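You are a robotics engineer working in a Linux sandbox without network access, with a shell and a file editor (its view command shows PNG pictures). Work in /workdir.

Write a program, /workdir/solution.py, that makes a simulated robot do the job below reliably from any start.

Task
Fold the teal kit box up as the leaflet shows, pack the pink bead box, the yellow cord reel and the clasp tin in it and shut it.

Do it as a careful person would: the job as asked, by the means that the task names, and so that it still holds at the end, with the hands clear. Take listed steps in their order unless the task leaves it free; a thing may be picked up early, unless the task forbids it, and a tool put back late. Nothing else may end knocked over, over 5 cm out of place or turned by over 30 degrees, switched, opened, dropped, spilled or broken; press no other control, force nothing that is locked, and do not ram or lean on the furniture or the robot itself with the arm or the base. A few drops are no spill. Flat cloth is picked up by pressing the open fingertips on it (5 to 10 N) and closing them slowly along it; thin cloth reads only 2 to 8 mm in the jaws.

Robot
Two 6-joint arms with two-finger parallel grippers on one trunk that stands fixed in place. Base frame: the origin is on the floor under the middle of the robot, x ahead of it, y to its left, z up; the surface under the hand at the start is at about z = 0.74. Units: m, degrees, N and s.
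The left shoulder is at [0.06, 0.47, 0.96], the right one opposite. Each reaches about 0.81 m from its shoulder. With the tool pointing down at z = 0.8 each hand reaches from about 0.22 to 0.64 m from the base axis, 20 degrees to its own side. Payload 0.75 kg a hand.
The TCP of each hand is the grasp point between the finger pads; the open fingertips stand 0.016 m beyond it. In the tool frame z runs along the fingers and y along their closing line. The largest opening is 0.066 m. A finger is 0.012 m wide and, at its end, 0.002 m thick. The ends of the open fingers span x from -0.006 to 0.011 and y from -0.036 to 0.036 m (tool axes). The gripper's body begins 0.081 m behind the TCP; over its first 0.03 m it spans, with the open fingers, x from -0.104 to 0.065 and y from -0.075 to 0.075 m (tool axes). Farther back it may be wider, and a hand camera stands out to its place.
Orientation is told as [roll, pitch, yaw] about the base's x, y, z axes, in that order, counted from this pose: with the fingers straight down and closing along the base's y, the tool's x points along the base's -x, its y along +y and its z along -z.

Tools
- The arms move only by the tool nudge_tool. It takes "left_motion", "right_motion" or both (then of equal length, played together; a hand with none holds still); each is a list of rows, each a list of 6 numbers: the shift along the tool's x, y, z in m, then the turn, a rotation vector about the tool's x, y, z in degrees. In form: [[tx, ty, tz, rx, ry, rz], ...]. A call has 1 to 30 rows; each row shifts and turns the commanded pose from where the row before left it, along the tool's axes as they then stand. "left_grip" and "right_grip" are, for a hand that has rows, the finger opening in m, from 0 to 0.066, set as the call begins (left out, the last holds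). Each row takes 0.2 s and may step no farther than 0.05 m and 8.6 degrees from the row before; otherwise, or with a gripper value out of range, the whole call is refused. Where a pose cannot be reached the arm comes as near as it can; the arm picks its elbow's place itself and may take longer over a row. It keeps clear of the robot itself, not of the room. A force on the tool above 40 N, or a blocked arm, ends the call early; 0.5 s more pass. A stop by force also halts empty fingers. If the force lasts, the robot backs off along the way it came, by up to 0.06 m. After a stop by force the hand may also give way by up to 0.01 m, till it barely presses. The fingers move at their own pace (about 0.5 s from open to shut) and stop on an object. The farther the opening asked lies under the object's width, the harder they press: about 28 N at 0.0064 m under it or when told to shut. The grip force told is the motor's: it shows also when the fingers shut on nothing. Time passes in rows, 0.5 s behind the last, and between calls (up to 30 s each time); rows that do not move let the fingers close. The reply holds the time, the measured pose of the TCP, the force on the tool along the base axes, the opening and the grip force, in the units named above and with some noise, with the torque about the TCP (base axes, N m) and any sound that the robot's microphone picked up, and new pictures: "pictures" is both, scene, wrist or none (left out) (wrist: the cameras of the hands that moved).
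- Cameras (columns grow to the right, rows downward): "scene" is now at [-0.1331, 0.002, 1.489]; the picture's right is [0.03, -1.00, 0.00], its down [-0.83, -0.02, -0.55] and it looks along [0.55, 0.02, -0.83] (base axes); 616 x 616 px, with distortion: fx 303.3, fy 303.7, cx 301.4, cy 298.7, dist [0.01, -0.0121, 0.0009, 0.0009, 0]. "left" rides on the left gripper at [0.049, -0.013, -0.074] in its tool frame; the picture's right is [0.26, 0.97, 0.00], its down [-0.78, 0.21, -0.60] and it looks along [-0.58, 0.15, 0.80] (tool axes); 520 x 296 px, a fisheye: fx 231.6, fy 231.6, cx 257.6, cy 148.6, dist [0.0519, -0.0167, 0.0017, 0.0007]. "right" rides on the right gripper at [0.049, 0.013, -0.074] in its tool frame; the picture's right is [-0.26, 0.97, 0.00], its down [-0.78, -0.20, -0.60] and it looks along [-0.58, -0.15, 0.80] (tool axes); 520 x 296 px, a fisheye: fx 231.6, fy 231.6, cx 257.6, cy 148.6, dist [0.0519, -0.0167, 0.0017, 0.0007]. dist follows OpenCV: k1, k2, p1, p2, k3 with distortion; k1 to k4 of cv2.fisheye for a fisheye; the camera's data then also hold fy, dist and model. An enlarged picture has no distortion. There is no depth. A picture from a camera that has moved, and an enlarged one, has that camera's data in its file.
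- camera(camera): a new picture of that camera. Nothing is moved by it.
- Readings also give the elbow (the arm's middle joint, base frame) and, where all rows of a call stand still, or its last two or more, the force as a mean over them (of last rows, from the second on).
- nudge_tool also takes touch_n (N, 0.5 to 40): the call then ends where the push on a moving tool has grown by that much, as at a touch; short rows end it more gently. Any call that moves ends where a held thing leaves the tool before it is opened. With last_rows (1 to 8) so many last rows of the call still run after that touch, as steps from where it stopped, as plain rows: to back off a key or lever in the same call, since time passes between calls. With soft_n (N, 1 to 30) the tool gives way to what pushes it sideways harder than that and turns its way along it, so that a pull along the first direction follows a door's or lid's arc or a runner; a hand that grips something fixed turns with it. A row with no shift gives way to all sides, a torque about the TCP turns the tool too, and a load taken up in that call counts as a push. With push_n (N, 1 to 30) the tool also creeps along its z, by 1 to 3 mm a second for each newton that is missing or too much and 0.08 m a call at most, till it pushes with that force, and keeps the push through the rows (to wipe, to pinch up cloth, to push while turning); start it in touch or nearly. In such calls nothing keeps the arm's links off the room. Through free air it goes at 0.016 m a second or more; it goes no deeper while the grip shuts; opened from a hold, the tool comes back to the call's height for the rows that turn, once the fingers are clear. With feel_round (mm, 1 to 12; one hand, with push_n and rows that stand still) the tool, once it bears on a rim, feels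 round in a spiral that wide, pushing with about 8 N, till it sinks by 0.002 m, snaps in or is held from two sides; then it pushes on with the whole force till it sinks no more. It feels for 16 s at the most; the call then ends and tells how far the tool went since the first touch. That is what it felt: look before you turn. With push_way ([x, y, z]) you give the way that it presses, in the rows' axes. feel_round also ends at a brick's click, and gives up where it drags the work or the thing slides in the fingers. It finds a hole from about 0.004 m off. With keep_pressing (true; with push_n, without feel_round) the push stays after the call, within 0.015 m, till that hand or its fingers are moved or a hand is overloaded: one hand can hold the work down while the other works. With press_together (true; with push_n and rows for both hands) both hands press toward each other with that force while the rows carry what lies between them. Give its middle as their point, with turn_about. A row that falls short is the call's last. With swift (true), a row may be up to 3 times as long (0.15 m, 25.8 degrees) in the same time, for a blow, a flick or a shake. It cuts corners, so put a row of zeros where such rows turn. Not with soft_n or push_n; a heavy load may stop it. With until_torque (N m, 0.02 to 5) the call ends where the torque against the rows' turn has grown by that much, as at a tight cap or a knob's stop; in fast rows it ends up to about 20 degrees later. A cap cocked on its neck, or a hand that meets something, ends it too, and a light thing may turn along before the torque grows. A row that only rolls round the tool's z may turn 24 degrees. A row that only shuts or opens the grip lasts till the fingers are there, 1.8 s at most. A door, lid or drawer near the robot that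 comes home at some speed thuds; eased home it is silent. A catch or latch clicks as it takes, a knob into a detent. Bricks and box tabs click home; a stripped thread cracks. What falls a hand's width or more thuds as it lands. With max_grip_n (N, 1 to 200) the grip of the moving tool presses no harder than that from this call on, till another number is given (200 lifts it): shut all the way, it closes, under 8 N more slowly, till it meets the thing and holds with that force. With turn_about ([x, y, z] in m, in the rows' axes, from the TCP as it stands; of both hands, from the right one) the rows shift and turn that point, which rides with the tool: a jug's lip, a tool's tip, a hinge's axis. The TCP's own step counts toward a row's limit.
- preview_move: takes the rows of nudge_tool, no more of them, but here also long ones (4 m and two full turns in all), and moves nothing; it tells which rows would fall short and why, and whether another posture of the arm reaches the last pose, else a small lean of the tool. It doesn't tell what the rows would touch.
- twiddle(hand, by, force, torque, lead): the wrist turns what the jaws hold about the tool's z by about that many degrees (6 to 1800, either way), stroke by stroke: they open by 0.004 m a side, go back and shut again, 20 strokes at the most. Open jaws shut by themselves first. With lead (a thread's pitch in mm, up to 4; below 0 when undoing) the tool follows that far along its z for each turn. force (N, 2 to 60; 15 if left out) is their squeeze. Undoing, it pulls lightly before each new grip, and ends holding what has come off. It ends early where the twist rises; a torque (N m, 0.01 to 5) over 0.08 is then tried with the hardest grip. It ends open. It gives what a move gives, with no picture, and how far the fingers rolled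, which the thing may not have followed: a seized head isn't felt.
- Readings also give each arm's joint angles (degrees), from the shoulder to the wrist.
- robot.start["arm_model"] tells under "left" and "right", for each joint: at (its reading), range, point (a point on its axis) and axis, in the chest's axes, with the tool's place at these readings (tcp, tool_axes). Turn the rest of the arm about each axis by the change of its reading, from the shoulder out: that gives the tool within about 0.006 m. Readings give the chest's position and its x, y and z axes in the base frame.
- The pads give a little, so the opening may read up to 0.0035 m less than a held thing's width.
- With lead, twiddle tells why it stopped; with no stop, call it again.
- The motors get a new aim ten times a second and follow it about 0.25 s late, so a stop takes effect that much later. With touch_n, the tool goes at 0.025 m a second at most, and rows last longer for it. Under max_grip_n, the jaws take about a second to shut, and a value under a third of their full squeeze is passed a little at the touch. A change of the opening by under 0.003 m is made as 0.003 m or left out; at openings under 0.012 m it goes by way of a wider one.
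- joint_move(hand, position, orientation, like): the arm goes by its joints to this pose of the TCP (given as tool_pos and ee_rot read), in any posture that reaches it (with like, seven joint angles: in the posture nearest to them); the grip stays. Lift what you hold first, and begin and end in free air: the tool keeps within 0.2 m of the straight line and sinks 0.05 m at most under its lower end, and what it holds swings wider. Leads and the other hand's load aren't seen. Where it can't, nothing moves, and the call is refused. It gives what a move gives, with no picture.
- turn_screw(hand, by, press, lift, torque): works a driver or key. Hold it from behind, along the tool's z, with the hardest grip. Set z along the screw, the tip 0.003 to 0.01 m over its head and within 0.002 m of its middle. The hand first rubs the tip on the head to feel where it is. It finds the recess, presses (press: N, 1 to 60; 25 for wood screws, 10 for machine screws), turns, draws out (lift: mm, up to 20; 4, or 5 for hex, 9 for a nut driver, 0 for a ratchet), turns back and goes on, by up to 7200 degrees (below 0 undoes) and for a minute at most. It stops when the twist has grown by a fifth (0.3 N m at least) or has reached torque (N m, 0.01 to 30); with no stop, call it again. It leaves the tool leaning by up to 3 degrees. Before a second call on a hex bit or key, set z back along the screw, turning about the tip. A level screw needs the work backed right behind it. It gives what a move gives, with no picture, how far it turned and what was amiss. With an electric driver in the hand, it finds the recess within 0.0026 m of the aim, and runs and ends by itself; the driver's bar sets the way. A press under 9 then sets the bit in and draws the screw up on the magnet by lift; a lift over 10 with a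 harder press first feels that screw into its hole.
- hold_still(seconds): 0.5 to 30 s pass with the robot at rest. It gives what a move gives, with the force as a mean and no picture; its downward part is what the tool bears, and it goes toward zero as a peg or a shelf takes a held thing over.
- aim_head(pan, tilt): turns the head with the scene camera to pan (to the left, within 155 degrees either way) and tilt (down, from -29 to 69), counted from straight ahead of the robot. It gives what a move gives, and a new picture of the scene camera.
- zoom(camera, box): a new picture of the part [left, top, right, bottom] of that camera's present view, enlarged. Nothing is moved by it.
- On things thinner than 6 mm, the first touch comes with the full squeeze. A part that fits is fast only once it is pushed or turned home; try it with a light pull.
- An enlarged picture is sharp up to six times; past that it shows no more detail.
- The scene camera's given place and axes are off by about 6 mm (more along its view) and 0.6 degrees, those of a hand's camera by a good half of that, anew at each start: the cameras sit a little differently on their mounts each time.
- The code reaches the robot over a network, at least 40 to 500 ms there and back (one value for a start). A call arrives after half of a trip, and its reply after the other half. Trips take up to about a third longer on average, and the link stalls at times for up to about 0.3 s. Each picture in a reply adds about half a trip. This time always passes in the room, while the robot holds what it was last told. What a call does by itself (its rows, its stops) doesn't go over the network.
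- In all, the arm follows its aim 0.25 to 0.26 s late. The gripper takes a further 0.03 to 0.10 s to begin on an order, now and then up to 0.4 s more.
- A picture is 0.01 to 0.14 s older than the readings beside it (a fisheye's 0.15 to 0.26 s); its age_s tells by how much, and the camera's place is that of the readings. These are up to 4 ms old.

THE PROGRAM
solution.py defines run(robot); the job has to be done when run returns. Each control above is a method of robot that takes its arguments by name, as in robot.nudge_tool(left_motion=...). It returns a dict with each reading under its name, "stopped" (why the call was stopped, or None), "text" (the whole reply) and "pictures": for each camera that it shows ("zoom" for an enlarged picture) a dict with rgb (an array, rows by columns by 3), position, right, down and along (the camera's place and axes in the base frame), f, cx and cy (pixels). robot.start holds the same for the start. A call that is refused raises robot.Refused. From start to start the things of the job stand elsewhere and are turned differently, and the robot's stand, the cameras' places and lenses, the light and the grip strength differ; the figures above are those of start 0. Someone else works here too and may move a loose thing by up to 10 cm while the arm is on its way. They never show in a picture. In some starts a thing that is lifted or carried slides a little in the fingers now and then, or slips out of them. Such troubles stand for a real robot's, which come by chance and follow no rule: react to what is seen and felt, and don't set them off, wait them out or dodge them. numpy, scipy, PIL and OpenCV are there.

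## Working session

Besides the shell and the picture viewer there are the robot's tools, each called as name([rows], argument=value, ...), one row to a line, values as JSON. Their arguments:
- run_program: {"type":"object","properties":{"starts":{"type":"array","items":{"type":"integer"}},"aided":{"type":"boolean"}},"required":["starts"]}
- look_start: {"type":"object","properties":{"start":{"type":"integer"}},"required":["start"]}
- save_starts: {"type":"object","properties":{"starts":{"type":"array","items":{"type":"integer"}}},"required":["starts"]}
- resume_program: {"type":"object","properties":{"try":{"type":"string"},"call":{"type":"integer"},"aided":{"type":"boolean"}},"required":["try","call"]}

Start 0 reads:
t: 0.0
left_tool_pos: [0.3382, 0.246, 1.0258]
left_ee_rot: [0.5, 0.5, -0.1]
left_wrist_force: [0.3, 0.0, 0.0]
left_ft_torque: [-0.03, 0.01, 0.0]
left_opening: 0.0659
left_finger_force: 0.0
left_joint angles: [38.8, 0.4, 0.0, 96.1, 0.0, 84.3, 38.7]
left_elbow: [0.1082, 0.431, 1.2602]
right_tool_pos: [0.2845, -0.0555, 1.0307]
right_ee_rot: [-0.6, 0.3, 0.0]
right_wrist_force: [-0.3, 1.3, 0.0]
right_ft_torque: [0.0, 0.0, 0.02]
right_opening: 0.0659
right_finger_force: 0.0
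right_joint angles: [61.5, 23.5, 0.0, 62.8, 0.0, 94.4, 61.5]
right_elbow: [0.1429, -0.317, 1.2111]
chest position: [-0.0, 0.0002, 0.9601]
chest axes: [[1.0, 0.0, 0.0], [0.0, 1.0, 0.0], [0.0, 0.0, 1.0]]
head pan, tilt: [1.6, 56.3]
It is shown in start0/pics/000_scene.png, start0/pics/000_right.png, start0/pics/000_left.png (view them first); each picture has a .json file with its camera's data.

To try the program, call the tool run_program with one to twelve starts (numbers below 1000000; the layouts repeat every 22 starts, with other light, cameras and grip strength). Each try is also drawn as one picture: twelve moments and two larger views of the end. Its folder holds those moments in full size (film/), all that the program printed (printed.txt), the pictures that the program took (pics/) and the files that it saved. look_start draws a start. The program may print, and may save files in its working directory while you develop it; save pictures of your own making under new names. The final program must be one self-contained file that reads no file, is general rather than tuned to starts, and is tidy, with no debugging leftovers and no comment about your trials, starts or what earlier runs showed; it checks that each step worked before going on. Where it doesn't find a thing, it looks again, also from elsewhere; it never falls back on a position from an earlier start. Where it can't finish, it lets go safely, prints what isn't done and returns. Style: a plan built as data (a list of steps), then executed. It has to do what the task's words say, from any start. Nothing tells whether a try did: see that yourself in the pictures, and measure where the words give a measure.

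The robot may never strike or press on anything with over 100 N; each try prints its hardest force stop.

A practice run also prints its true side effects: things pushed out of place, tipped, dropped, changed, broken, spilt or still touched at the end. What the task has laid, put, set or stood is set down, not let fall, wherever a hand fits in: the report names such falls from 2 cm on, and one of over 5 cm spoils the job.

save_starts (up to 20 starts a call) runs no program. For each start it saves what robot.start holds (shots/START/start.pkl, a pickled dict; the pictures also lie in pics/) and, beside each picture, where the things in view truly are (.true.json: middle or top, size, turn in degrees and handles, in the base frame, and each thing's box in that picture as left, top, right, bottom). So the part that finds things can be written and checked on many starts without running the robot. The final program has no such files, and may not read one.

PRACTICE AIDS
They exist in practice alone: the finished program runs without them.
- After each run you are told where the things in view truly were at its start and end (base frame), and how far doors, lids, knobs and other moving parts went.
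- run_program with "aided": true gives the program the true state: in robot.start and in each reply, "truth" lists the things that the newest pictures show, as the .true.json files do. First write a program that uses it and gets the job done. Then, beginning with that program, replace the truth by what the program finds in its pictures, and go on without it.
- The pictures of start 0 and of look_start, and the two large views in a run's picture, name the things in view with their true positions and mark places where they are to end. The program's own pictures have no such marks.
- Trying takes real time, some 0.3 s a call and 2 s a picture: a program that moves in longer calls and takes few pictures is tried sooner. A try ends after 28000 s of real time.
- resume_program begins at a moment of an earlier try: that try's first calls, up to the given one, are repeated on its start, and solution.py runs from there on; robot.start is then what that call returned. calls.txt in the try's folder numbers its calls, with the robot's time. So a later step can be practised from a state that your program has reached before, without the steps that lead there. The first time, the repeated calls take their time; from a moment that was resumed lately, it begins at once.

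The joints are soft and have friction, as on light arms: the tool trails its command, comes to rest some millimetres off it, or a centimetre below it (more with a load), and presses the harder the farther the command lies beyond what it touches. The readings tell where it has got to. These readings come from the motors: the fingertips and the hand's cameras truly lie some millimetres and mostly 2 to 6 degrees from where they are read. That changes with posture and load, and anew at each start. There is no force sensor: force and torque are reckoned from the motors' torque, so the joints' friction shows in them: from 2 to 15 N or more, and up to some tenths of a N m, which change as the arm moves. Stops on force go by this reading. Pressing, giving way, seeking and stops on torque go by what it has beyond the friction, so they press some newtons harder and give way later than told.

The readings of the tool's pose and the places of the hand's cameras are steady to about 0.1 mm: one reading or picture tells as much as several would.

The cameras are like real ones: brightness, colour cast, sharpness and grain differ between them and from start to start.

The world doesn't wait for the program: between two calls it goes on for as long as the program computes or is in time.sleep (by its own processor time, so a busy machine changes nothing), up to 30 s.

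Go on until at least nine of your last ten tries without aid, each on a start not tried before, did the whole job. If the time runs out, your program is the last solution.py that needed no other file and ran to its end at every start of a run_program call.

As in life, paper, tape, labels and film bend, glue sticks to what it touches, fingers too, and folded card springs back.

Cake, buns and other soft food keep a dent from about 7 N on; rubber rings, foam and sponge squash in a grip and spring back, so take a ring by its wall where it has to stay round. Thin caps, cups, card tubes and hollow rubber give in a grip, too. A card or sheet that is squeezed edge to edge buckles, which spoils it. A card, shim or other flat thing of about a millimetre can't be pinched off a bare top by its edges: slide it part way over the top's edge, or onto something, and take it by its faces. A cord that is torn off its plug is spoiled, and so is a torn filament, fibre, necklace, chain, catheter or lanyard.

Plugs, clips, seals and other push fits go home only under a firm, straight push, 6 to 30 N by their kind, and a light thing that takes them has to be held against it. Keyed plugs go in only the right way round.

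```bash
cd /workdir; ls -laR . | head -50; cat start0/pics/*.json; nproc; free -g; python3 -c "import cv2, scipy, numpy; print(cv2.__version__, scipy.__version__, numpy.__version__)"
```

```text
.:
total 16
drwxr-xr-x  4 agent agent 4096 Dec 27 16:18 .
drwxr-xr-x 22 root  root  4096 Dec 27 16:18 ..
drwxr-xr-x  2 agent agent 4096 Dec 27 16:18 pics
drwxr-xr-x  3 agent agent 4096 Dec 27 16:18 start0

./pics:
total 8
drwxr-xr-x 2 agent agent 4096 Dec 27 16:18 .
drwxr-xr-x 4 agent agent 4096 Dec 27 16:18 ..

./start0:
total 12
drwxr-xr-x 3 agent agent 4096 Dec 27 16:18 .
drwxr-xr-x 4 agent agent 4096 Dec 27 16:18 ..
drwxr-xr-x 2 agent agent 4096 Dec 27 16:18 pics

./start0/pics:
total 1020
drwxr-xr-x 2 agent agent   4096 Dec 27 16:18 .
drwxr-xr-x 3 agent agent   4096 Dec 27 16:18 ..
-rw-r--r-- 1 agent agent    273 Jan  1  1970 000_left.json
-rw-r--r-- 1 agent agent 250652 Jan  1  1970 000_left.png
-rw-r--r-- 1 agent agent    276 Jan  1  1970 000_right.json
-rw-r--r-- 1 agent agent 240162 Jan  1  1970 000_right.png
-rw-r--r-- 1 agent agent    272 Jan  1  1970 000_scene.json
-rw-r--r-- 1 agent agent 527793 Jan  1  1970 000_scene.png
{"position": [0.2899, 0.2325, 1.1004], "right": [-0.254, 0.9672, 0.0105], "down": [0.7821, 0.1989, 0.5907], "along": [0.5692, 0.1583, -0.8069], "f": 231.6, "cx": 257.6, "cy": 148.6, "fy": 231.6, "dist": [0.0519, -0.0167, 0.0017, 0.0007], "model": "fisheye", "age_s": 0.175}{"position": [0.2366, -0.0419, 1.1054], "right": [0.2557, 0.9666, -0.0128], "down": [0.7794, -0.1982, 0.5943], "along": [0.5719, -0.162, -0.8042], "f": 231.6, "cx": 257.6, "cy": 148.6, "fy": 231.6, "dist": [0.0519, -0.0167, 0.0017, 0.0007], "model": "fisheye", "age_s": 0.191}{"position": [-0.1331, 0.002, 1.489], "right": [0.0275, -0.9996, 0.0], "down": [-0.832, -0.0229, -0.5543],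 "along": [0.5541, 0.0153, -0.8323], "f": 303.3, "cx": 301.4, "cy": 298.7, "fy": 303.7, "dist": [0.01, -0.0121, 0.0009, 0.0009, 0], "model": "radial", "age_s": 0.022}2
               total        used        free      shared  buff/cache   available
Mem:               3           0           3           0           0           3
Swap:              0           0           0
4.12.0 1.16.1 2.3.5
```

View /workdir/start0/pics/000_scene.png

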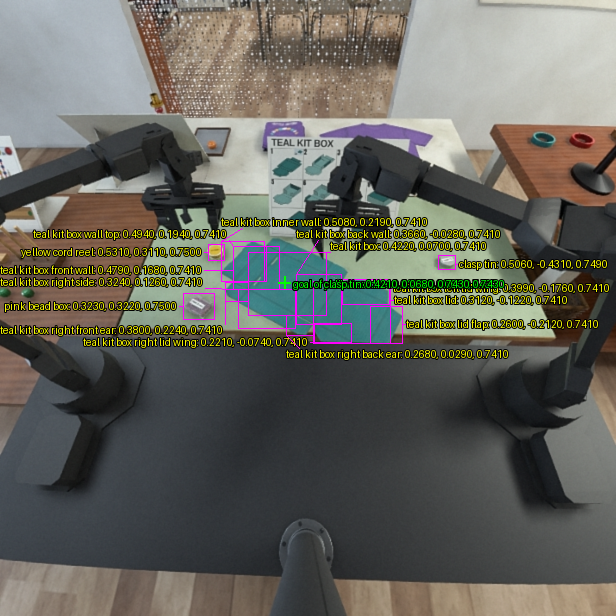

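View /workdir/start0/pics/000_right.png

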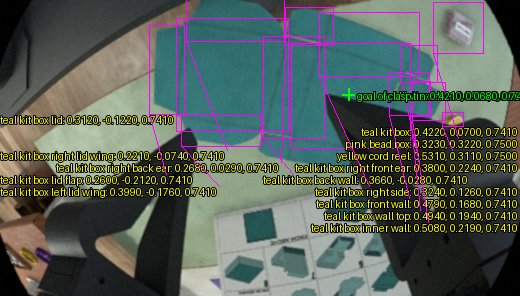

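View /workdir/start0/pics/000_left.png

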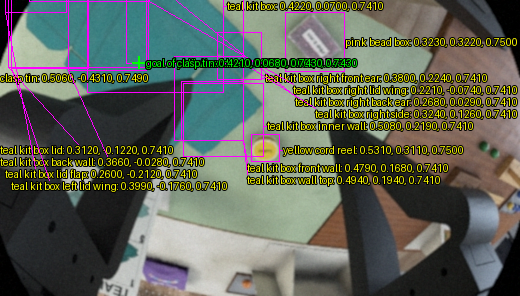

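save_starts(starts=[0,1,2,3,4,5,6,7,8,9,10])

```text
shots/0: start.pkl, pics/000_scene.true.json, pics/000_right.true.json, pics/000_left.true.json
shots/1: start.pkl, pics/000_scene.true.json, pics/000_right.true.json, pics/000_left.true.json
shots/2: start.pkl, pics/000_scene.true.json, pics/000_right.true.json, pics/000_left.true.json
shots/3: start.pkl, pics/000_scene.true.json, pics/000_right.true.json, pics/000_left.true.json
shots/4: start.pkl, pics/000_scene.true.json, pics/000_right.true.json, pics/000_left.true.json
shots/5: start.pkl, pics/000_scene.true.json, pics/000_right.true.json, pics/000_left.true.json
shots/6: start.pkl, pics/000_scene.true.json, pics/000_right.true.json, pics/000_left.true.json
shots/7: start.pkl, pics/000_scene.true.json, pics/000_right.true.json, pics/000_left.true.json
shots/8: start.pkl, pics/000_scene.true.json, pics/000_right.true.json, pics/000_left.true.json
shots/9: start.pkl, pics/000_scene.true.json, pics/000_right.true.json, pics/000_left.true.json
shots/10: start.pkl, pics/000_scene.true.json, pics/000_right.true.json, pics/000_left.true.json
```

save_starts(starts=[11,12,13,14,15,16,17,18,19,20,21])

```text
shots/11: start.pkl, pics/000_scene.true.json, pics/000_right.true.json, pics/000_left.true.json
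shots/12: start.pkl, pics/000_scene.true.json, pics/000_right.true.json, pics/000_left.true.json
shots/13: start.pkl, pics/000_scene.true.json, pics/000_right.true.json, pics/000_left.true.json
shots/14: start.pkl, pics/000_scene.true.json, pics/000_right.true.json, pics/000_left.true.json
shots/15: start.pkl, pics/000_scene.true.json, pics/000_right.true.json, pics/000_left.true.json
shots/16: start.pkl, pics/000_scene.true.json, pics/000_right.true.json, pics/000_left.true.json
shots/17: start.pkl, pics/000_scene.true.json, pics/000_right.true.json, pics/000_left.true.json
shots/18: start.pkl, pics/000_scene.true.json, pics/000_right.true.json, pics/000_left.true.json
shots/19: start.pkl, pics/000_scene.true.json, pics/000_right.true.json, pics/000_left.true.json
shots/20: start.pkl, pics/000_scene.true.json, pics/000_right.true.json, pics/000_left.true.json
shots/21: start.pkl, pics/000_scene.true.json, pics/000_right.true.json, pics/000_left.true.json
```

```bash
cd /workdir; ls -R shots/0; cat shots/0/pics/000_scene.true.json; python3 -c "
import pickle
s=pickle.load(open('shots/0/start.pkl','rb'))
for k,v in s.items():
    if k!='pictures': print(k, repr(v))
print({k:{a:(b if a!='rgb' else b.shape) for a,b in v.items()} for k,v in s['pictures'].items()})
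"
```

```text
shots/0:
pics
start.pkl

shots/0/pics:
000_left.json
000_left.png
000_left.true.json
000_right.json
000_right.png
000_right.true.json
000_scene.json
000_scene.png
000_scene.true.json
{"time_s": 0.0, "things": [{"name": "teal kit box", "centre": [0.422, 0.07, 0.741], "size": [0.173, 0.173, 0.003], "yaw": 150.0, "tilt": 0, "foot_top_z": [0.74, 0.743], "box": [248, 252, 326, 315]}, {"name": "pink bead box", "centre": [0.323, 0.322, 0.75], "size": [0.07, 0.048, 0.02], "yaw": -119.0, "tilt": 0, "foot_top_z": [0.74, 0.76], "box": [183, 293, 214, 319]}, {"name": "teal kit box inside", "top": [0.421, 0.068, 0.743], "size": [0.146, 0.136], "yaw": 150.0}, {"name": "yellow cord reel", "centre": [0.531, 0.311, 0.75], "size": [0.05, 0.05, 0.019], "yaw": -78.0, "tilt": 0, "foot_top_z": [0.74, 0.759], "box": [208, 244, 224, 260]}, {"name": "clasp tin", "centre": [0.506, -0.431, 0.749], "size": [0.046, 0.046, 0.018], "yaw": 104.0, "tilt": 0, "foot_top_z": [0.74, 0.758], "box": [438, 255, 455, 269]}, {"name": "teal kit box right front ear", "centre": [0.38, 0.224, 0.741], "handles": [[0.395, 0.241, 0.741]], "moves": "turns", "axis": [0.87, -0.5, 0.0], "pivot": [0.365, 0.199, 0.741], "now": -0.0, "shut_open": [90.0, 0.0], "box": [225, 282, 248, 301]}, {"name": "teal kit box right lid wing", "centre": [0.221, -0.074, 0.741], "handles": [[0.201, -0.076, 0.741]], "moves": "turns", "axis": [0.5, 0.87, 0.0], "pivot": [0.241, -0.081, 0.741], "now": 0.0, "shut_open": [90.0, 0.0], "box": [314, 323, 351, 342]}, {"name": "teal kit box lid", "centre": [0.312, -0.122, 0.741], "moves": "turns", "axis": [-0.87, 0.5, 0.0], "pivot": [0.353, -0.051, 0.741], "now": -0.0, "shut_open": [90.0, 0.0], "box": [313, 281, 390, 343]}, {"name": "teal kit box right back ear", "centre": [0.268, 0.029, 0.741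], "handles": [[0.261, 0.007, 0.741]], "moves": "turns", "axis": [-0.87, 0.5, 0.0], "pivot": [0.282, 0.054, 0.741], "now": 0.0, "shut_open": [90.0, 0.0], "box": [286, 315, 313, 335]}, {"name": "teal kit box back wall", "centre": [0.366, -0.028, 0.741], "moves": "turns", "axis": [-0.87, 0.5, 0.0], "pivot": [0.379, -0.005, 0.741], "now": -0.0, "shut_open": [90.0, 0.0], "box": [296, 274, 341, 324]}, {"name": "teal kit box right side", "centre": [0.324, 0.126, 0.741], "moves": "turns", "axis": [0.5, 0.87, 0.0], "pivot": [0.347, 0.113, 0.741], "now": 0.0, "shut_open": [90.0, 0.0], "box": [238, 289, 295, 328]}, {"name": "teal kit box front wall", "centre": [0.479, 0.168, 0.741], "moves": "turns", "axis": [0.87, -0.5, 0.0], "pivot": [0.465, 0.145, 0.741], "now": -0.0, "shut_open": [90.0, 0.0], "box": [233, 246, 279, 289]}, {"name": "teal kit box lid flap", "centre": [0.26, -0.212, 0.741], "handles": [[0.253, -0.225, 0.741]], "moves": "turns", "axis": [-0.87, 0.5, 0.0], "pivot": [0.271, -0.193, 0.741], "now": 0.0, "shut_open": [90.0, 0.0], "box": [370, 306, 402, 343]}, {"name": "teal kit box wall top", "centre": [0.494, 0.194, 0.741], "moves": "turns", "axis": [0.87, -0.5, 0.0], "pivot": [0.492, 0.191, 0.741], "now": -0.0, "shut_open": [90.0, 0.0], "box": [233, 246, 266, 281]}, {"name": "teal kit box inner wall", "centre": [0.508, 0.219, 0.741], "handles": [[0.517, 0.235, 0.741]], "moves": "turns", "axis": [0.87, -0.5, 0.0], "pivot": [0.495, 0.197, 0.741], "now": -0.0, "shut_open": [90.0, 0.0], "box": [221, 241, 264, 281]}, {"name": "teal kit box left lid wing", "centre": [0.399, -0.176, 0.741], "handles": [[0.407, -0.195, 0.741]], "moves": "turns", "axis": [-0.5, -0.87, 0.0], "pivot": [0.383, -0.163, 0.741], "now": 0.0, "shut_open": [90.0, 0.0], "box": [342, 279, 389, 304]}]}stopped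 None
text 't: 0.0\nleft_tool_pos: [0.3382, 0.246, 1.0258]\nleft_ee_rot: [0.5, 0.5, -0.1]\nleft_wrist_force: [0.3, 0.0, 0.0]\nleft_ft_torque: [-0.03, 0.01, 0.0]\nleft_opening: 0.0659\nleft_finger_force: 0.0\nleft_joint angles: [38.8, 0.4, 0.0, 96.1, 0.0, 84.3, 38.7]\nleft_elbow: [0.1082, 0.431, 1.2602]\nright_tool_pos: [0.2845, -0.0555, 1.0307]\nright_ee_rot: [-0.6, 0.3, 0.0]\nright_wrist_force: [-0.3, 1.3, 0.0]\nright_ft_torque: [0.0, 0.0, 0.02]\nright_opening: 0.0659\nright_finger_force: 0.0\nright_joint angles: [61.5, 23.5, 0.0, 62.8, 0.0, 94.4, 61.5]\nright_elbow: [0.1429, -0.317, 1.2111]\nchest position: [-0.0, 0.0002, 0.9601]\nchest axes: [[1.0, 0.0, 0.0], [0.0, 1.0, 0.0], [0.0, 0.0, 1.0]]\nhead pan, tilt: [1.6, 56.3]'
t 0.0
left_tool_pos [0.3382, 0.246, 1.0258]
left_ee_rot [0.5, 0.5, -0.1]
left_wrist_force [0.3, 0.0, 0.0]
left_ft_torque [-0.03, 0.01, 0.0]
left_opening 0.0659
left_finger_force 0.0
left_joint angles [38.8, 0.4, 0.0, 96.1, 0.0, 84.3, 38.7]
left_elbow [0.1082, 0.431, 1.2602]
right_tool_pos [0.2845, -0.0555, 1.0307]
right_ee_rot [-0.6, 0.3, 0.0]
right_wrist_force [-0.3, 1.3, 0.0]
right_ft_torque [0.0, 0.0, 0.02]
right_opening 0.0659
right_finger_force 0.0
right_joint angles [61.5, 23.5, 0.0, 62.8, 0.0, 94.4, 61.5]
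right_elbow [0.1429, -0.317, 1.2111]
chest position [-0.0, 0.0002, 0.9601]
chest axes [[1.0, 0.0, 0.0], [0.0, 1.0, 0.0], [0.0, 0.0, 1.0]]
head pan, tilt [1.6, 56.3]
arm_model {'left': {'at': [38.85, 0.39, 0.0, 96.09, -0.05, 84.27, 38.71], 'range': [[-175.0, 175.0], [-104.0, 70.0], [0.0, 0.0], [2.0, 178.0], [-175.0, 175.0], [-105.0, 126.0], [-175.0, 175.0]], 'point': [[0.06, 0.47, -0.048], [0.06, 0.47, 0.0], [0.06, 0.47, 0.0], [0.108, 0.4314, 0.2996], [0.2627, 0.3067, 0.277], [0.3401, 0.2444, 0.2657], [0.3391, 0.2453, 0.161]], 'axis': [[0.0, 0.0, -1.0], [0.6273, 0.7788, 0.0], [0.0, 0.0, 0.0], [0.6273, 0.7788, 0.0], [-0.7738, 0.6233, 0.1129], [0.6274, 0.7787, 0.0009], [0.0097, -0.0089, 0.9999]], 'slides': [False, False, False, False, False, False, False], 'tcp': [0.3383, 0.2461, 0.066], 'tool_axes': [[-1.0, 0.0017, 0.0089], [0.0018, 1.0, 0.0089], [-0.0089, 0.0089, -0.9999]]}, 'right': {'at': [61.55, 23.52, 0.0, 62.83, -0.01, 94.38, 61.48], 'range': [[-175.0, 175.0], [-104.0, 70.0], [0.0, 0.0], [2.0, 178.0], [-175.0, 175.0], [-105.0, 126.0], [-175.0, 175.0]], 'point': [[0.06, -0.47, -0.0481], [0.06, -0.47, 0.0], [0.06, -0.47, 0.0], [0.1431, -0.3167, 0.2513], [0.2382, -0.1412, 0.264], [0.2857, -0.0535, 0.2704], [0.2851, -0.0547, 0.1657]], 'axis': [[0.0, 0.0, 1.0], [-0.8792, 0.4764, 0.0], [0.0, 0.0, 0.0], [-0.8792, 0.4764, 0.0], [0.4755, 0.8774, 0.0636], [-0.8792, 0.4764, -0.0002], [-0.0059, -0.0113, -0.9999]], 'slides': [False, False, False, False, False, False, False], 'tcp': [0.2846, -0.0557, 0.0707], 'tool_axes': [[-1.0, -0.0004, 0.0051], [-0.0005, 0.9999, -0.0113], [-0.0051, -0.0113, -0.9999]]}}
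{'scene': {'position': array([-0.1331,  0.002 ,  1.489 ]), 'right': array([ 0.0275, -0.9996,  0.    ]), 'down': array([-0.832 , -0.0229, -0.5543]), 'along': array([ 0.5541,  0.0153, -0.8323]), 'f': 303.3, 'cx': 301.4, 'cy': 298.7, 'fy': 303.7, 'dist': array([ 0.01  , -0.0121,  0.0009,  0.0009,  0.    ]), 'model': 'radial', 'age_s': 0.022, 'rgb': (616, 616, 3)}, 'right': {'position': array([ 0.2366, -0.0419,  1.1054]), 'right': array([ 0.2557,  0.9666, -0.0128]), 'down': array([ 0.7794, -0.1982,  0.5943]), 'along': array([ 0.5719, -0.162 , -0.8042]), 'f': 231.6, 'cx': 257.6, 'cy': 148.6, 'fy': 231.6, 'dist': array([ 0.0519, -0.0167,  0.0017,  0.0007]), 'model': 'fisheye', 'age_s': 0.191, 'rgb': (296, 520, 3)}, 'left': {'position': array([0.2899, 0.2325, 1.1004]), 'right': array([-0.254 ,  0.9672,  0.0105]), 'down': array([0.7821, 0.1989, 0.5907]), 'along': array([ 0.5692,  0.1583, -0.8069]), 'f': 231.6, 'cx': 257.6, 'cy': 148.6, 'fy': 231.6, 'dist': array([ 0.0519, -0.0167,  0.0017,  0.0007]), 'model': 'fisheye', 'age_s': 0.175, 'rgb': (296, 520, 3)}}
```

```bash
cd /workdir; mkdir -p tmp; cat > tmp/ov.py <<'E'
import pickle, json, numpy as np, cv2
ims=[]
for i in range(22):
    s=pickle.load(open(f'shots/{i}/start.pkl','rb'))
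    im=s['pictures']['scene']['rgb'][100:380,100:520]
    im=im.copy(); cv2.putText(im,str(i),(5,20),0,0.7,(255,255,0),2)
    ims.append(im)
    t=json.load(open(f'shots/{i}/pics/000_scene.true.json'))['things']
    print(i, [ (x['name'],x.get('centre',x.get('top')),x.get('size'),x.get('yaw')) for x in t if 'size' in x])
ims+= [np.zeros_like(ims[0])]*2
for k in range(2):
    g=np.vstack([np.hstack(ims[k*12+r*3:k*12+r*3+3]) for r in range(4)])
    cv2.imwrite(f'tmp/ov{k}.png',g[:,:,::-1])
E
python3 tmp/ov.py
```

```text
0 [('teal kit box', [0.422, 0.07, 0.741], [0.173, 0.173, 0.003], 150.0), ('pink bead box', [0.323, 0.322, 0.75], [0.07, 0.048, 0.02], -119.0), ('teal kit box inside', [0.421, 0.068, 0.743], [0.146, 0.136], 150.0), ('yellow cord reel', [0.531, 0.311, 0.75], [0.05, 0.05, 0.019], -78.0), ('clasp tin', [0.506, -0.431, 0.749], [0.046, 0.046, 0.018], 104.0)]
1 [('teal kit box', [0.351, -0.028, 0.741], [0.173, 0.173, 0.003], -12.0), ('pink bead box', [0.333, 0.405, 0.75], [0.07, 0.048, 0.02], -164.0), ('teal kit box inside', [0.351, -0.026, 0.743], [0.146, 0.136], -12.0), ('yellow cord reel', [0.632, 0.269, 0.75], [0.05, 0.05, 0.019], -134.0), ('clasp tin', [0.389, -0.368, 0.749], [0.046, 0.046, 0.018], 93.0)]
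2 [('teal kit box', [0.38, 0.095, 0.741], [0.173, 0.173, 0.003], 177.0), ('pink bead box', [0.36, 0.435, 0.75], [0.07, 0.048, 0.02], 171.0), ('teal kit box inside', [0.38, 0.094, 0.743], [0.146, 0.136], 177.0), ('yellow cord reel', [0.619, 0.251, 0.75], [0.05, 0.05, 0.019], 124.0), ('clasp tin', [0.365, -0.405, 0.749], [0.046, 0.046, 0.018], -60.0)]
3 [('teal kit box', [0.427, 0.072, 0.741], [0.173, 0.173, 0.003], 160.0), ('pink bead box', [0.34, 0.351, 0.75], [0.07, 0.048, 0.02], -2.0), ('teal kit box inside', [0.426, 0.07, 0.743], [0.146, 0.136], 160.0), ('yellow cord reel', [0.49, 0.353, 0.75], [0.05, 0.05, 0.019], -31.0), ('clasp tin', [0.387, -0.326, 0.749], [0.046, 0.046, 0.018], -109.0)]
4 [('teal kit box', [0.429, 0.093, 0.741], [0.173, 0.173, 0.003], 157.0), ('pink bead box', [0.539, 0.351, 0.75], [0.07, 0.048, 0.02], 62.0), ('teal kit box inside', [0.428, 0.091, 0.743], [0.146, 0.136], 157.0), ('yellow cord reel', [0.405, 0.453, 0.75], [0.05, 0.05, 0.019], 139.0), ('clasp tin', [0.463, -0.356, 0.749], [0.046, 0.046, 0.018], -74.0)]
5 [('teal kit box', [0.446, -0.091, 0.741], [0.173, 0.173, 0.003], -174.0), ('pink bead box', [0.437, 0.188, 0.75], [0.07, 0.048, 0.02], 10.0), ('teal kit box inside', [0.447, -0.093, 0.743], [0.146, 0.136], -174.0), ('yellow cord reel', [0.56, 0.31, 0.75], [0.05, 0.05, 0.019], -118.0), ('clasp tin', [0.508, -0.548, 0.749], [0.046, 0.046, 0.018], 82.0)]
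6 [('teal kit box', [0.462, 0.085, 0.741], [0.173, 0.173, 0.003], -170.0), ('pink bead box', [0.641, 0.409, 0.75], [0.07, 0.048, 0.02], 170.0), ('teal kit box inside', [0.462, 0.084, 0.743], [0.146, 0.136], -170.0), ('yellow cord reel', [0.652, 0.222, 0.75], [0.05, 0.05, 0.019], 30.0), ('clasp tin', [0.5, -0.32, 0.749], [0.046, 0.046, 0.018], 111.0)]
7 [('teal kit box', [0.493, 0.036, 0.741], [0.173, 0.173, 0.003], -179.0), ('pink bead box', [0.445, 0.3, 0.75], [0.07, 0.048, 0.02], 83.0), ('teal kit box inside', [0.493, 0.034, 0.743], [0.146, 0.136], -179.0), ('yellow cord reel', [0.688, 0.299, 0.75], [0.05, 0.05, 0.019], 67.0), ('clasp tin', [0.388, -0.459, 0.749], [0.046, 0.046, 0.018], -107.0)]
8 [('teal kit box', [0.446, 0.062, 0.741], [0.173, 0.173, 0.003], 180.0), ('pink bead box', [0.488, 0.357, 0.75], [0.07, 0.048, 0.02], -105.0), ('teal kit box inside', [0.446, 0.06, 0.743], [0.146, 0.136], 180.0), ('yellow cord reel', [0.666, 0.228, 0.75], [0.05, 0.05, 0.019], 134.0), ('clasp tin', [0.611, -0.292, 0.749], [0.046, 0.046, 0.018], 34.0)]
9 [('teal kit box', [0.358, 0.136, 0.741], [0.173, 0.173, 0.003], 160.0), ('pink bead box', [0.442, 0.38, 0.75], [0.07, 0.048, 0.02], -107.0), ('teal kit box inside', [0.357, 0.134, 0.743], [0.146, 0.136], 160.0), ('yellow cord reel', [0.628, 0.377, 0.75], [0.05, 0.05, 0.019], 67.0), ('clasp tin', [0.415, -0.223, 0.749], [0.046, 0.046, 0.018], -19.0)]
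10 [('teal kit box', [0.41, 0.066, 0.741], [0.173, 0.173, 0.003], -175.0), ('pink bead box', [0.426, 0.381, 0.75], [0.07, 0.048, 0.02], 130.0), ('teal kit box inside', [0.41, 0.065, 0.743], [0.146, 0.136], -175.0), ('yellow cord reel', [0.558, 0.289, 0.75], [0.05, 0.05, 0.019], 93.0), ('clasp tin', [0.536, -0.46, 0.749], [0.046, 0.046, 0.018], -173.0)]
11 [('teal kit box', [0.42, 0.0, 0.741], [0.173, 0.173, 0.003], -169.0), ('pink bead box', [0.443, 0.27, 0.75], [0.07, 0.048, 0.02], -97.0), ('teal kit box inside', [0.42, -0.001, 0.743], [0.146, 0.136], -169.0), ('yellow cord reel', [0.578, 0.316, 0.75], [0.05, 0.05, 0.019], 95.0), ('clasp tin', [0.495, -0.449, 0.749], [0.046, 0.046, 0.018], -79.0)]
12 [('teal kit box', [0.396, -0.041, 0.741], [0.173, 0.173, 0.003], 175.0), ('pink bead box', [0.558, 0.284, 0.75], [0.07, 0.048, 0.02], -122.0), ('teal kit box inside', [0.395, -0.043, 0.743], [0.146, 0.136], 175.0), ('yellow cord reel', [0.307, 0.268, 0.75], [0.05, 0.05, 0.019], -45.0), ('clasp tin', [0.39, -0.469, 0.749], [0.046, 0.046, 0.018], 48.0)]
13 [('teal kit box', [0.414, 0.115, 0.741], [0.173, 0.173, 0.003], 174.0), ('pink bead box', [0.323, 0.427, 0.75], [0.07, 0.048, 0.02], -92.0), ('teal kit box inside', [0.414, 0.114, 0.743], [0.146, 0.136], 174.0), ('yellow cord reel', [0.602, 0.328, 0.75], [0.05, 0.05, 0.019], -23.0), ('clasp tin', [0.599, -0.318, 0.749], [0.046, 0.046, 0.018], -133.0)]
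14 [('teal kit box', [0.46, 0.003, 0.741], [0.173, 0.173, 0.003], -176.0), ('pink bead box', [0.471, 0.276, 0.75], [0.07, 0.048, 0.02], 37.0), ('teal kit box inside', [0.46, 0.001, 0.743], [0.146, 0.136], -176.0), ('yellow cord reel', [0.478, 0.402, 0.75], [0.05, 0.05, 0.019], -57.0), ('clasp tin', [0.425, -0.452, 0.749], [0.046, 0.046, 0.018], -38.0)]
15 [('teal kit box', [0.404, 0.073, 0.741], [0.173, 0.173, 0.003], 163.0), ('pink bead box', [0.309, 0.324, 0.75], [0.07, 0.048, 0.02], 124.0), ('teal kit box inside', [0.403, 0.071, 0.743], [0.146, 0.136], 163.0), ('yellow cord reel', [0.504, 0.325, 0.75], [0.05, 0.05, 0.019], -174.0), ('clasp tin', [0.445, -0.31, 0.749], [0.046, 0.046, 0.018], -90.0)]
16 [('teal kit box', [0.452, 0.176, 0.741], [0.173, 0.173, 0.003], 165.0), ('pink bead box', [0.551, 0.524, 0.75], [0.07, 0.048, 0.02], -66.0), ('teal kit box inside', [0.452, 0.174, 0.743], [0.146, 0.136], 165.0), ('yellow cord reel', [0.632, 0.421, 0.75], [0.05, 0.05, 0.019], -39.0), ('clasp tin', [0.382, -0.336, 0.749], [0.046, 0.046, 0.018], 10.0)]
17 [('teal kit box', [0.412, -0.098, 0.741], [0.173, 0.173, 0.003], 175.0), ('pink bead box', [0.556, 0.135, 0.75], [0.07, 0.048, 0.02], 0.0), ('teal kit box inside', [0.412, -0.1, 0.743], [0.146, 0.136], 175.0), ('yellow cord reel', [0.486, 0.297, 0.75], [0.05, 0.05, 0.019], 177.0), ('clasp tin', [0.529, -0.469, 0.749], [0.046, 0.046, 0.018], -178.0)]
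18 [('teal kit box', [0.399, 0.09, 0.741], [0.173, 0.173, 0.003], -163.0), ('pink bead box', [0.335, 0.373, 0.75], [0.07, 0.048, 0.02], 21.0), ('teal kit box inside', [0.4, 0.088, 0.743], [0.146, 0.136], -163.0), ('yellow cord reel', [0.504, 0.323, 0.75], [0.05, 0.05, 0.019], 177.0), ('clasp tin', [0.455, -0.309, 0.749], [0.046, 0.046, 0.018], -66.0)]
19 [('teal kit box', [0.316, 0.027, 0.741], [0.173, 0.173, 0.003], 148.0), ('pink bead box', [0.469, 0.272, 0.75], [0.07, 0.048, 0.02], 26.0), ('teal kit box inside', [0.315, 0.025, 0.743], [0.146, 0.136], 148.0), ('yellow cord reel', [0.544, 0.19, 0.75], [0.05, 0.05, 0.019], 179.0), ('clasp tin', [0.366, -0.345, 0.749], [0.046, 0.046, 0.018], -89.0)]
20 [('teal kit box', [0.459, 0.112, 0.741], [0.173, 0.173, 0.003], 179.0), ('pink bead box', [0.312, 0.377, 0.75], [0.07, 0.048, 0.02], 144.0), ('teal kit box inside', [0.459, 0.11, 0.743], [0.146, 0.136], 179.0), ('yellow cord reel', [0.618, 0.348, 0.75], [0.05, 0.05, 0.019], 151.0), ('clasp tin', [0.494, -0.376, 0.749], [0.046, 0.046, 0.018], 155.0)]
21 [('teal kit box', [0.459, 0.131, 0.741], [0.173, 0.173, 0.003], 169.0), ('pink bead box', [0.506, 0.445, 0.75], [0.07, 0.048, 0.02], 88.0), ('teal kit box inside', [0.459, 0.13, 0.743], [0.146, 0.136], 169.0), ('yellow cord reel', [0.371, 0.412, 0.75], [0.05, 0.05, 0.019], -104.0), ('clasp tin', [0.588, -0.313, 0.749], [0.046, 0.046, 0.018], 153.0)]
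```

View /workdir/tmp/ov0.png

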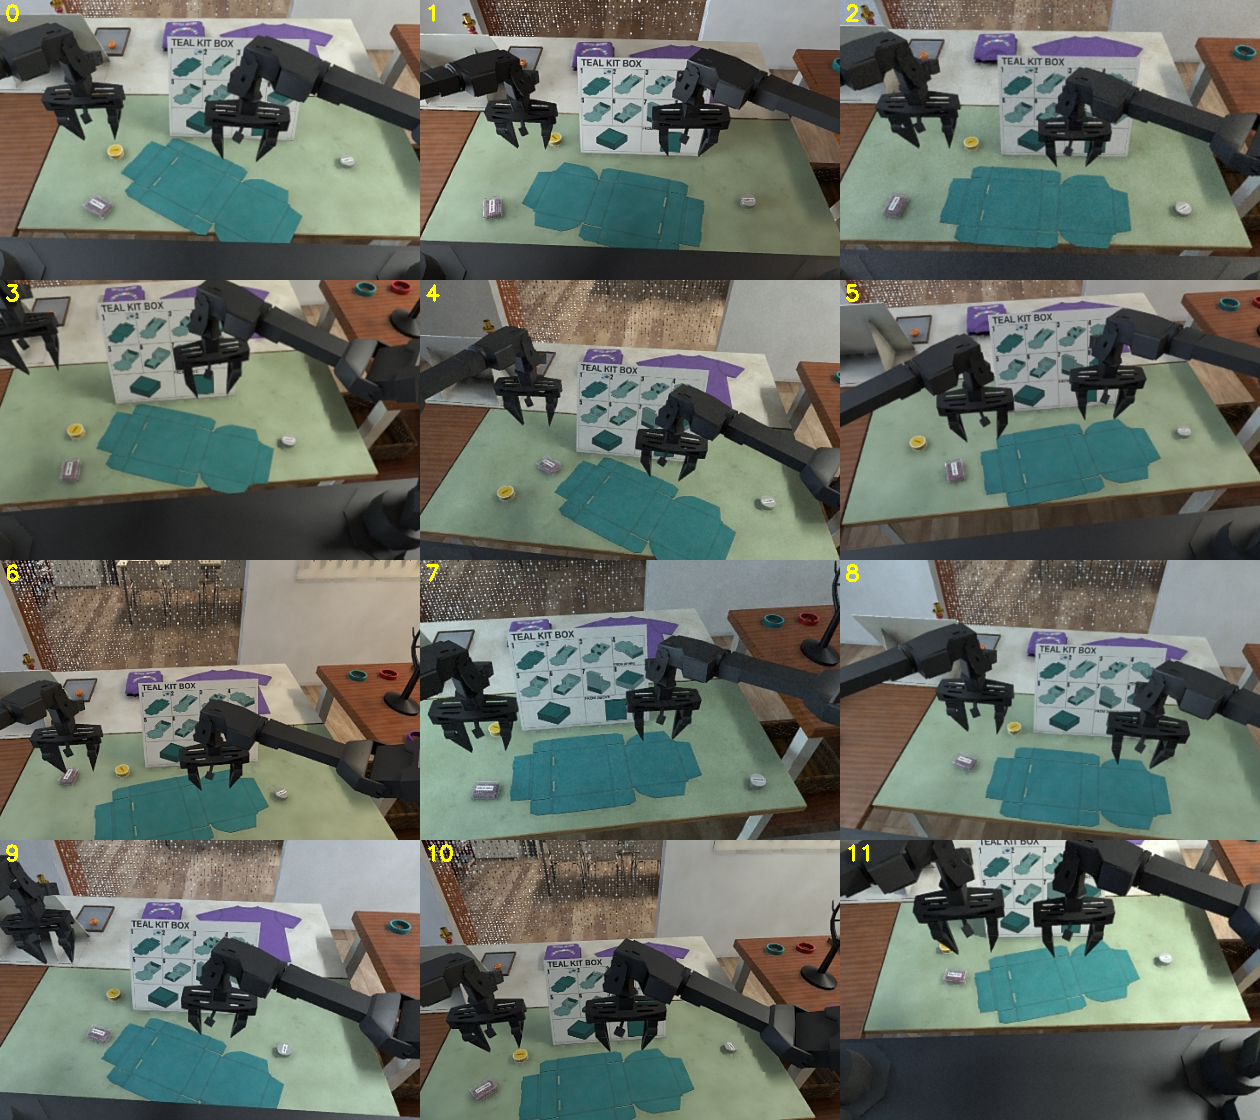

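View /workdir/tmp/ov1.png

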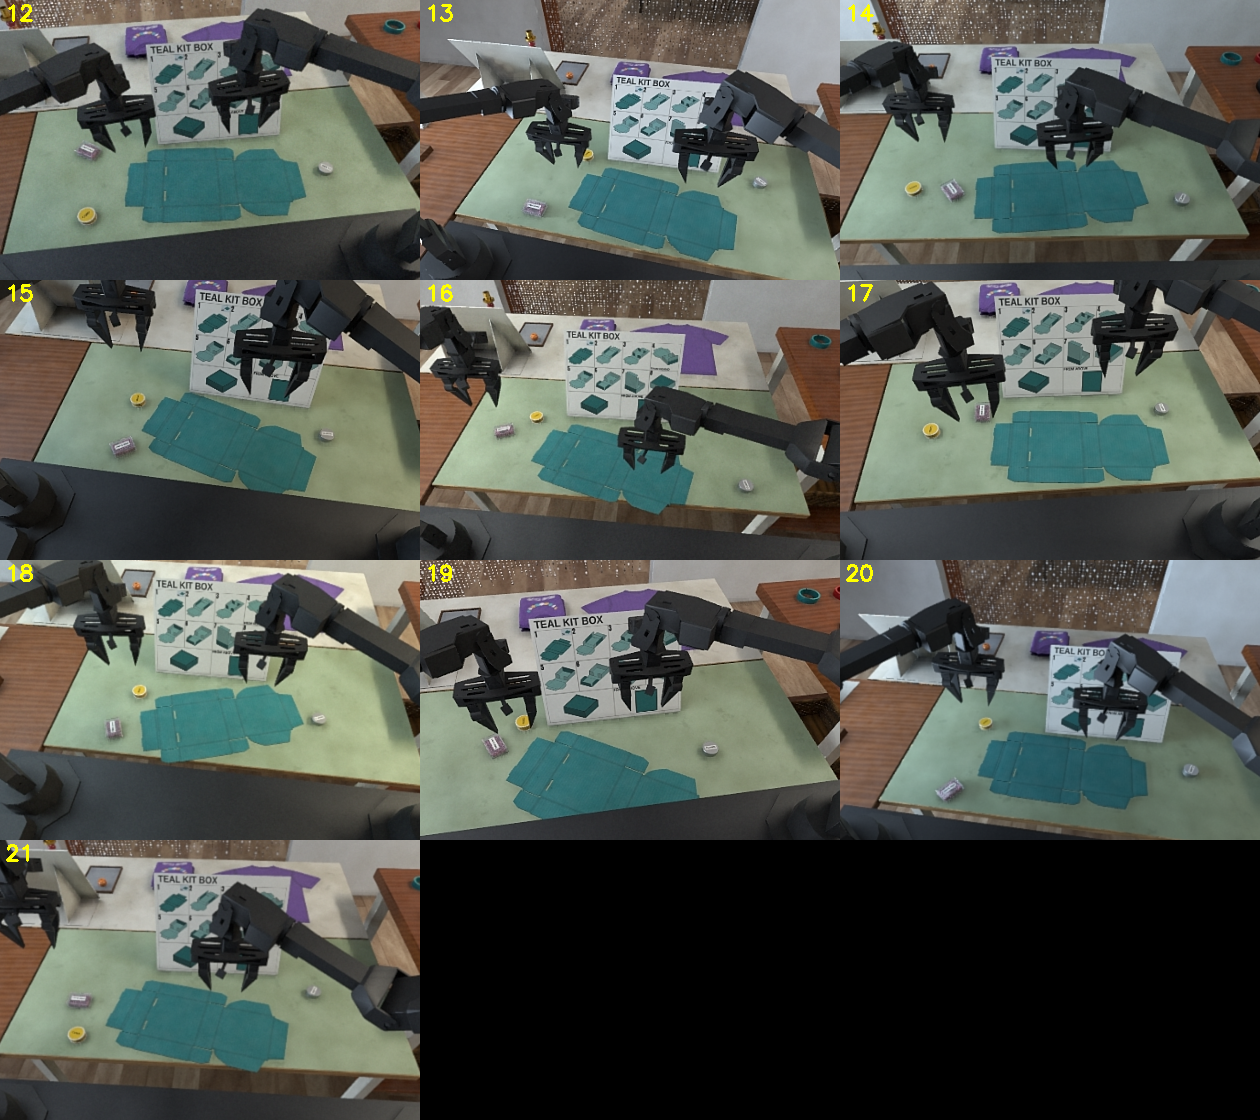

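```bash
cd /workdir; cat > solution.py <<'E'
import numpy as np, os, sys
def run(robot):
    print(os.getcwd(), os.listdir('.'), sys.version)
    print([m for m in dir(robot)])
    r=robot.nudge_tool(left_motion=[[0,0.03,0,0,0,0]]*6, right_motion=[[0,-0.05,0,0,0,0]]*6, pictures='both')
    print(r['text'])
    print(r.keys())
    print(r.get('truth'))
    for box in ([255,125,395,265],[260,130,330,200],[320,130,390,200],[260,185,330,255],[320,185,390,255],[210,200,420,410],[215,230,320,335],[305,255,410,360]):
        r=robot.zoom(camera='scene',box=box)
        print(r['text'], {k:{a:(b if a!='rgb' else b.shape) for a,b in v.items()} for k,v in r['pictures'].items()})
E
```

```text
(no output)
```

run_program(starts=[0], aided=true)

```text
start 0: the program ran to its end; ended at 4 s after 9 calls; force stops 0; side effects: none; picture: runs/003_start0/film.png
truly, at the start (base frame, m): teal kit box middle [0.422, 0.07, 0.741], turned 150.0 degrees; pink bead box middle [0.323, 0.322, 0.75], turned -119.0 degrees; teal kit box inside top [0.421, 0.068, 0.743], turned 150.0 degrees; yellow cord reel middle [0.531, 0.311, 0.75], turned -78.0 degrees; clasp tin middle [0.506, -0.431, 0.749], turned 104.0 degrees; teal kit box right front ear middle [0.38, 0.224, 0.741], turned to -0.0 degrees (shut 90.0, open 0.0); teal kit box right lid wing middle [0.221, -0.074, 0.741], turned to 0.0 degrees (shut 90.0, open 0.0); teal kit box lid middle [0.312, -0.122, 0.741], turned to -0.0 degrees (shut 90.0, open 0.0); teal kit box right back ear middle [0.268, 0.029, 0.741], turned to 0.0 degrees (shut 90.0, open 0.0); teal kit box back wall middle [0.366, -0.028, 0.741], turned to -0.0 degrees (shut 90.0, open 0.0); teal kit box right side middle [0.324, 0.126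, 0.741], turned to 0.0 degrees (shut 90.0, open 0.0); teal kit box front wall middle [0.479, 0.168, 0.741], turned to -0.0 degrees (shut 90.0, open 0.0); teal kit box lid flap middle [0.26, -0.212, 0.741], turned to 0.0 degrees (shut 90.0, open 0.0); teal kit box wall top middle [0.494, 0.194, 0.741], turned to -0.0 degrees (shut 90.0, open 0.0); teal kit box inner wall middle [0.508, 0.219, 0.741], turned to -0.0 degrees (shut 90.0, open 0.0); teal kit box left lid wing middle [0.399, -0.176, 0.741], turned to 0.0 degrees (shut 90.0, open 0.0)
truly, at the end (base frame, m): teal kit box middle [0.422, 0.07, 0.741], turned 150.0 degrees; pink bead box middle [0.323, 0.322, 0.75], turned -119.0 degrees; teal kit box inside top [0.421, 0.068, 0.743], turned 150.0 degrees; yellow cord reel middle [0.531, 0.311, 0.75], turned -78.0 degrees; clasp tin middle [0.506, -0.431, 0.749], turned 104.0 degrees; teal kit box lid flap middle [0.26, -0.212, 0.741], turned to 0.0 degrees (shut 90.0, open 0.0); teal kit box right front ear middle [0.38, 0.224, 0.741], turned to -0.0 degrees (shut 90.0, open 0.0); teal kit box left lid wing middle [0.399, -0.176, 0.741], turned to 0.0 degrees (shut 90.0, open 0.0); teal kit box lid middle [0.312, -0.122, 0.741], turned to -0.0 degrees (shut 90.0, open 0.0); teal kit box inner wall middle [0.508, 0.219, 0.741], turned to -0.0 degrees (shut 90.0, open 0.0); teal kit box wall top middle [0.494, 0.194, 0.741], turned to -0.0 degrees (shut 90.0, open 0.0); teal kit box front wall middle [0.479, 0.168, 0.741], turned to -0.0 degrees (shut 90.0, open 0.0); teal kit box right lid wing middle [0.221, -0.074, 0.741], turned to 0.0 degrees (shut 90.0, open 0.0); teal kit box right side middle [0.324, 0.126, 0.741], turned to 0.0 degrees (shut 90.0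, open 0.0); teal kit box left back ear middle [0.464, -0.084, 0.741], turned to 0.0 degrees (shut 90.0, open 0.0); teal kit box back wall middle [0.366, -0.028, 0.741], turned to -0.0 degrees (shut 90.0, open 0.0)
truly, parts that move: teal kit box right front ear turns from 90 (shut) to 0 (open) degrees: -0 at the start, -0 to -0 on the way, -0 at the end; teal kit box right lid wing turns from 90 (shut) to 0 (open) degrees: 0 at the start, 0 to 0 on the way, 0 at the end; teal kit box lid turns from 90 (shut) to 0 (open) degrees: -0 at the start, -0 to -0 on the way, -0 at the end; teal kit box right back ear turns from 90 (shut) to 0 (open) degrees: 0 at the start, 0 to 0 on the way, 0 at the end; teal kit box back wall turns from 90 (shut) to 0 (open) degrees: -0 at the start, -0 to -0 on the way, -0 at the end; teal kit box right side turns from 90 (shut) to 0 (open) degrees: 0 at the start, 0 to 0 on the way, 0 at the end; teal kit box front wall turns from 90 (shut) to 0 (open) degrees: -0 at the start, -0 to -0 on the way, -0 at the end; teal kit box lid flap turns from 90 (shut) to 0 (open) degrees: 0 at the start, 0 to 0 on the way, 0 at the end
 cy of its own {'zoom': {'position': array([-0.1331,  0.002 ,  1.489 ]), 'right': array([ 0.0275, -0.9996,  0.    ]), 'down': array([-0.832 , -0.0229, -0.5543]), 'along': array([ 0.5541,  0.0153, -0.8323]), 'f': 1335.2, 'cx': 204.6, 'cy': 763.7, 'age_s': 0.048, 'rgb': (616, 616, 3)}}
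8.80 times; it has an f, cx and cy of its own {'zoom': {'position': array([-0.1331,  0.002 ,  1.489 ]), 'right': array([ 0.0275, -0.9996,  0.    ]), 'down': array([-0.832 , -0.0229, -0.5543]), 'along': array([ 0.5541,  0.0153, -0.8323]), 'f': 2668.8, 'cx': 364.4, 'cy': 1482.3, 'age_s': 0.041, 'rgb': (616, 616, 3)}}
8.81 times; it has an f, cx and cy of its own {'zoom': {'position': array([-0.1331,  0.002 ,  1.489 ]), 'right': array([ 0.0275, -0.9996,  0.    ]), 'down': array([-0.832 , -0.0229, -0.5543]), 'along': array([ 0.5541,  0.0153, -0.8323]), 'f': 2672.1, 'cx': -163.2, 'cy': 1483.4, 'age_s': 0.034, 'rgb': (616, 616, 3)}}
8.80 times; it has an f, cx and cy of its own {'zoom': {'position': array([-0.1331,  0.002 ,  1.489 ]), 'right': array([ 0.0275, -0.9996,  0.    ]), 'down': array([-0.832 , -0.0229, -0.5543]), 'along': array([ 0.5541,  0.0153, -0.8323]), 'f': 2668.8, 'cx': 364.4, 'cy': 999.7, 'age_s': 0.04, 'rgb': (616, 616, 3)}}
8.81 times; it has an f, cx and cy of its own {'zoom': {'position': array([-0.1331,  0.002 ,  1.489 ]), 'right': array([ 0.0275, -0.9996,  0.    ]), 'down': array([-0.832 , -0.0229, -0.5543]), 'along': array([ 0.5541,  0.0153, -0.8323]), 'f': 2672.1, 'cx': -163.2, 'cy': 1000.2, 'age_s': 0.023, 'rgb': (616, 616, 3)}}
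2.94 times; it has an f, cx and cy of its own {'zoom': {'position': array([-0.1331,  0.002 ,  1.489 ]), 'right': array([ 0.0275, -0.9996,  0.    ]), 'down': array([-0.832 , -0.0229, -0.5543]), 'along': array([ 0.5541,  0.0153, -0.8323]), 'f': 890.7, 'cx': 268.4, 'cy': 289.9, 'age_s': 0.049, 'rgb': (616, 616, 3)}}
5.86 times; it has an f, cx and cy of its own {'zoom': {'position': array([-0.1331,  0.002 ,  1.489 ]), 'right': array([ 0.0275, -0.9996,  0.    ]), 'down': array([-0.832 , -0.0229, -0.5543]), 'along': array([ 0.5541,  0.0153, -0.8323]), 'f': 1778.5, 'cx': 506.8, 'cy': 402.8, 'age_s': 0.042, 'rgb': (616, 616, 3)}}
5.88 times; it has an f, cx and cy of its own {'zoom': {'position': array([-0.1331,  0.002 ,  1.489 ]), 'right': array([ 0.0275, -0.9996,  0.    ]), 'down': array([-0.832 , -0.0229, -0.5543]), 'along': array([ 0.5541,  0.0153, -0.8323]), 'f': 1782.8, 'cx': -21.4, 'cy': 256.5, 'age_s': 0.045, 'rgb': (616, 616, 3)}}
```

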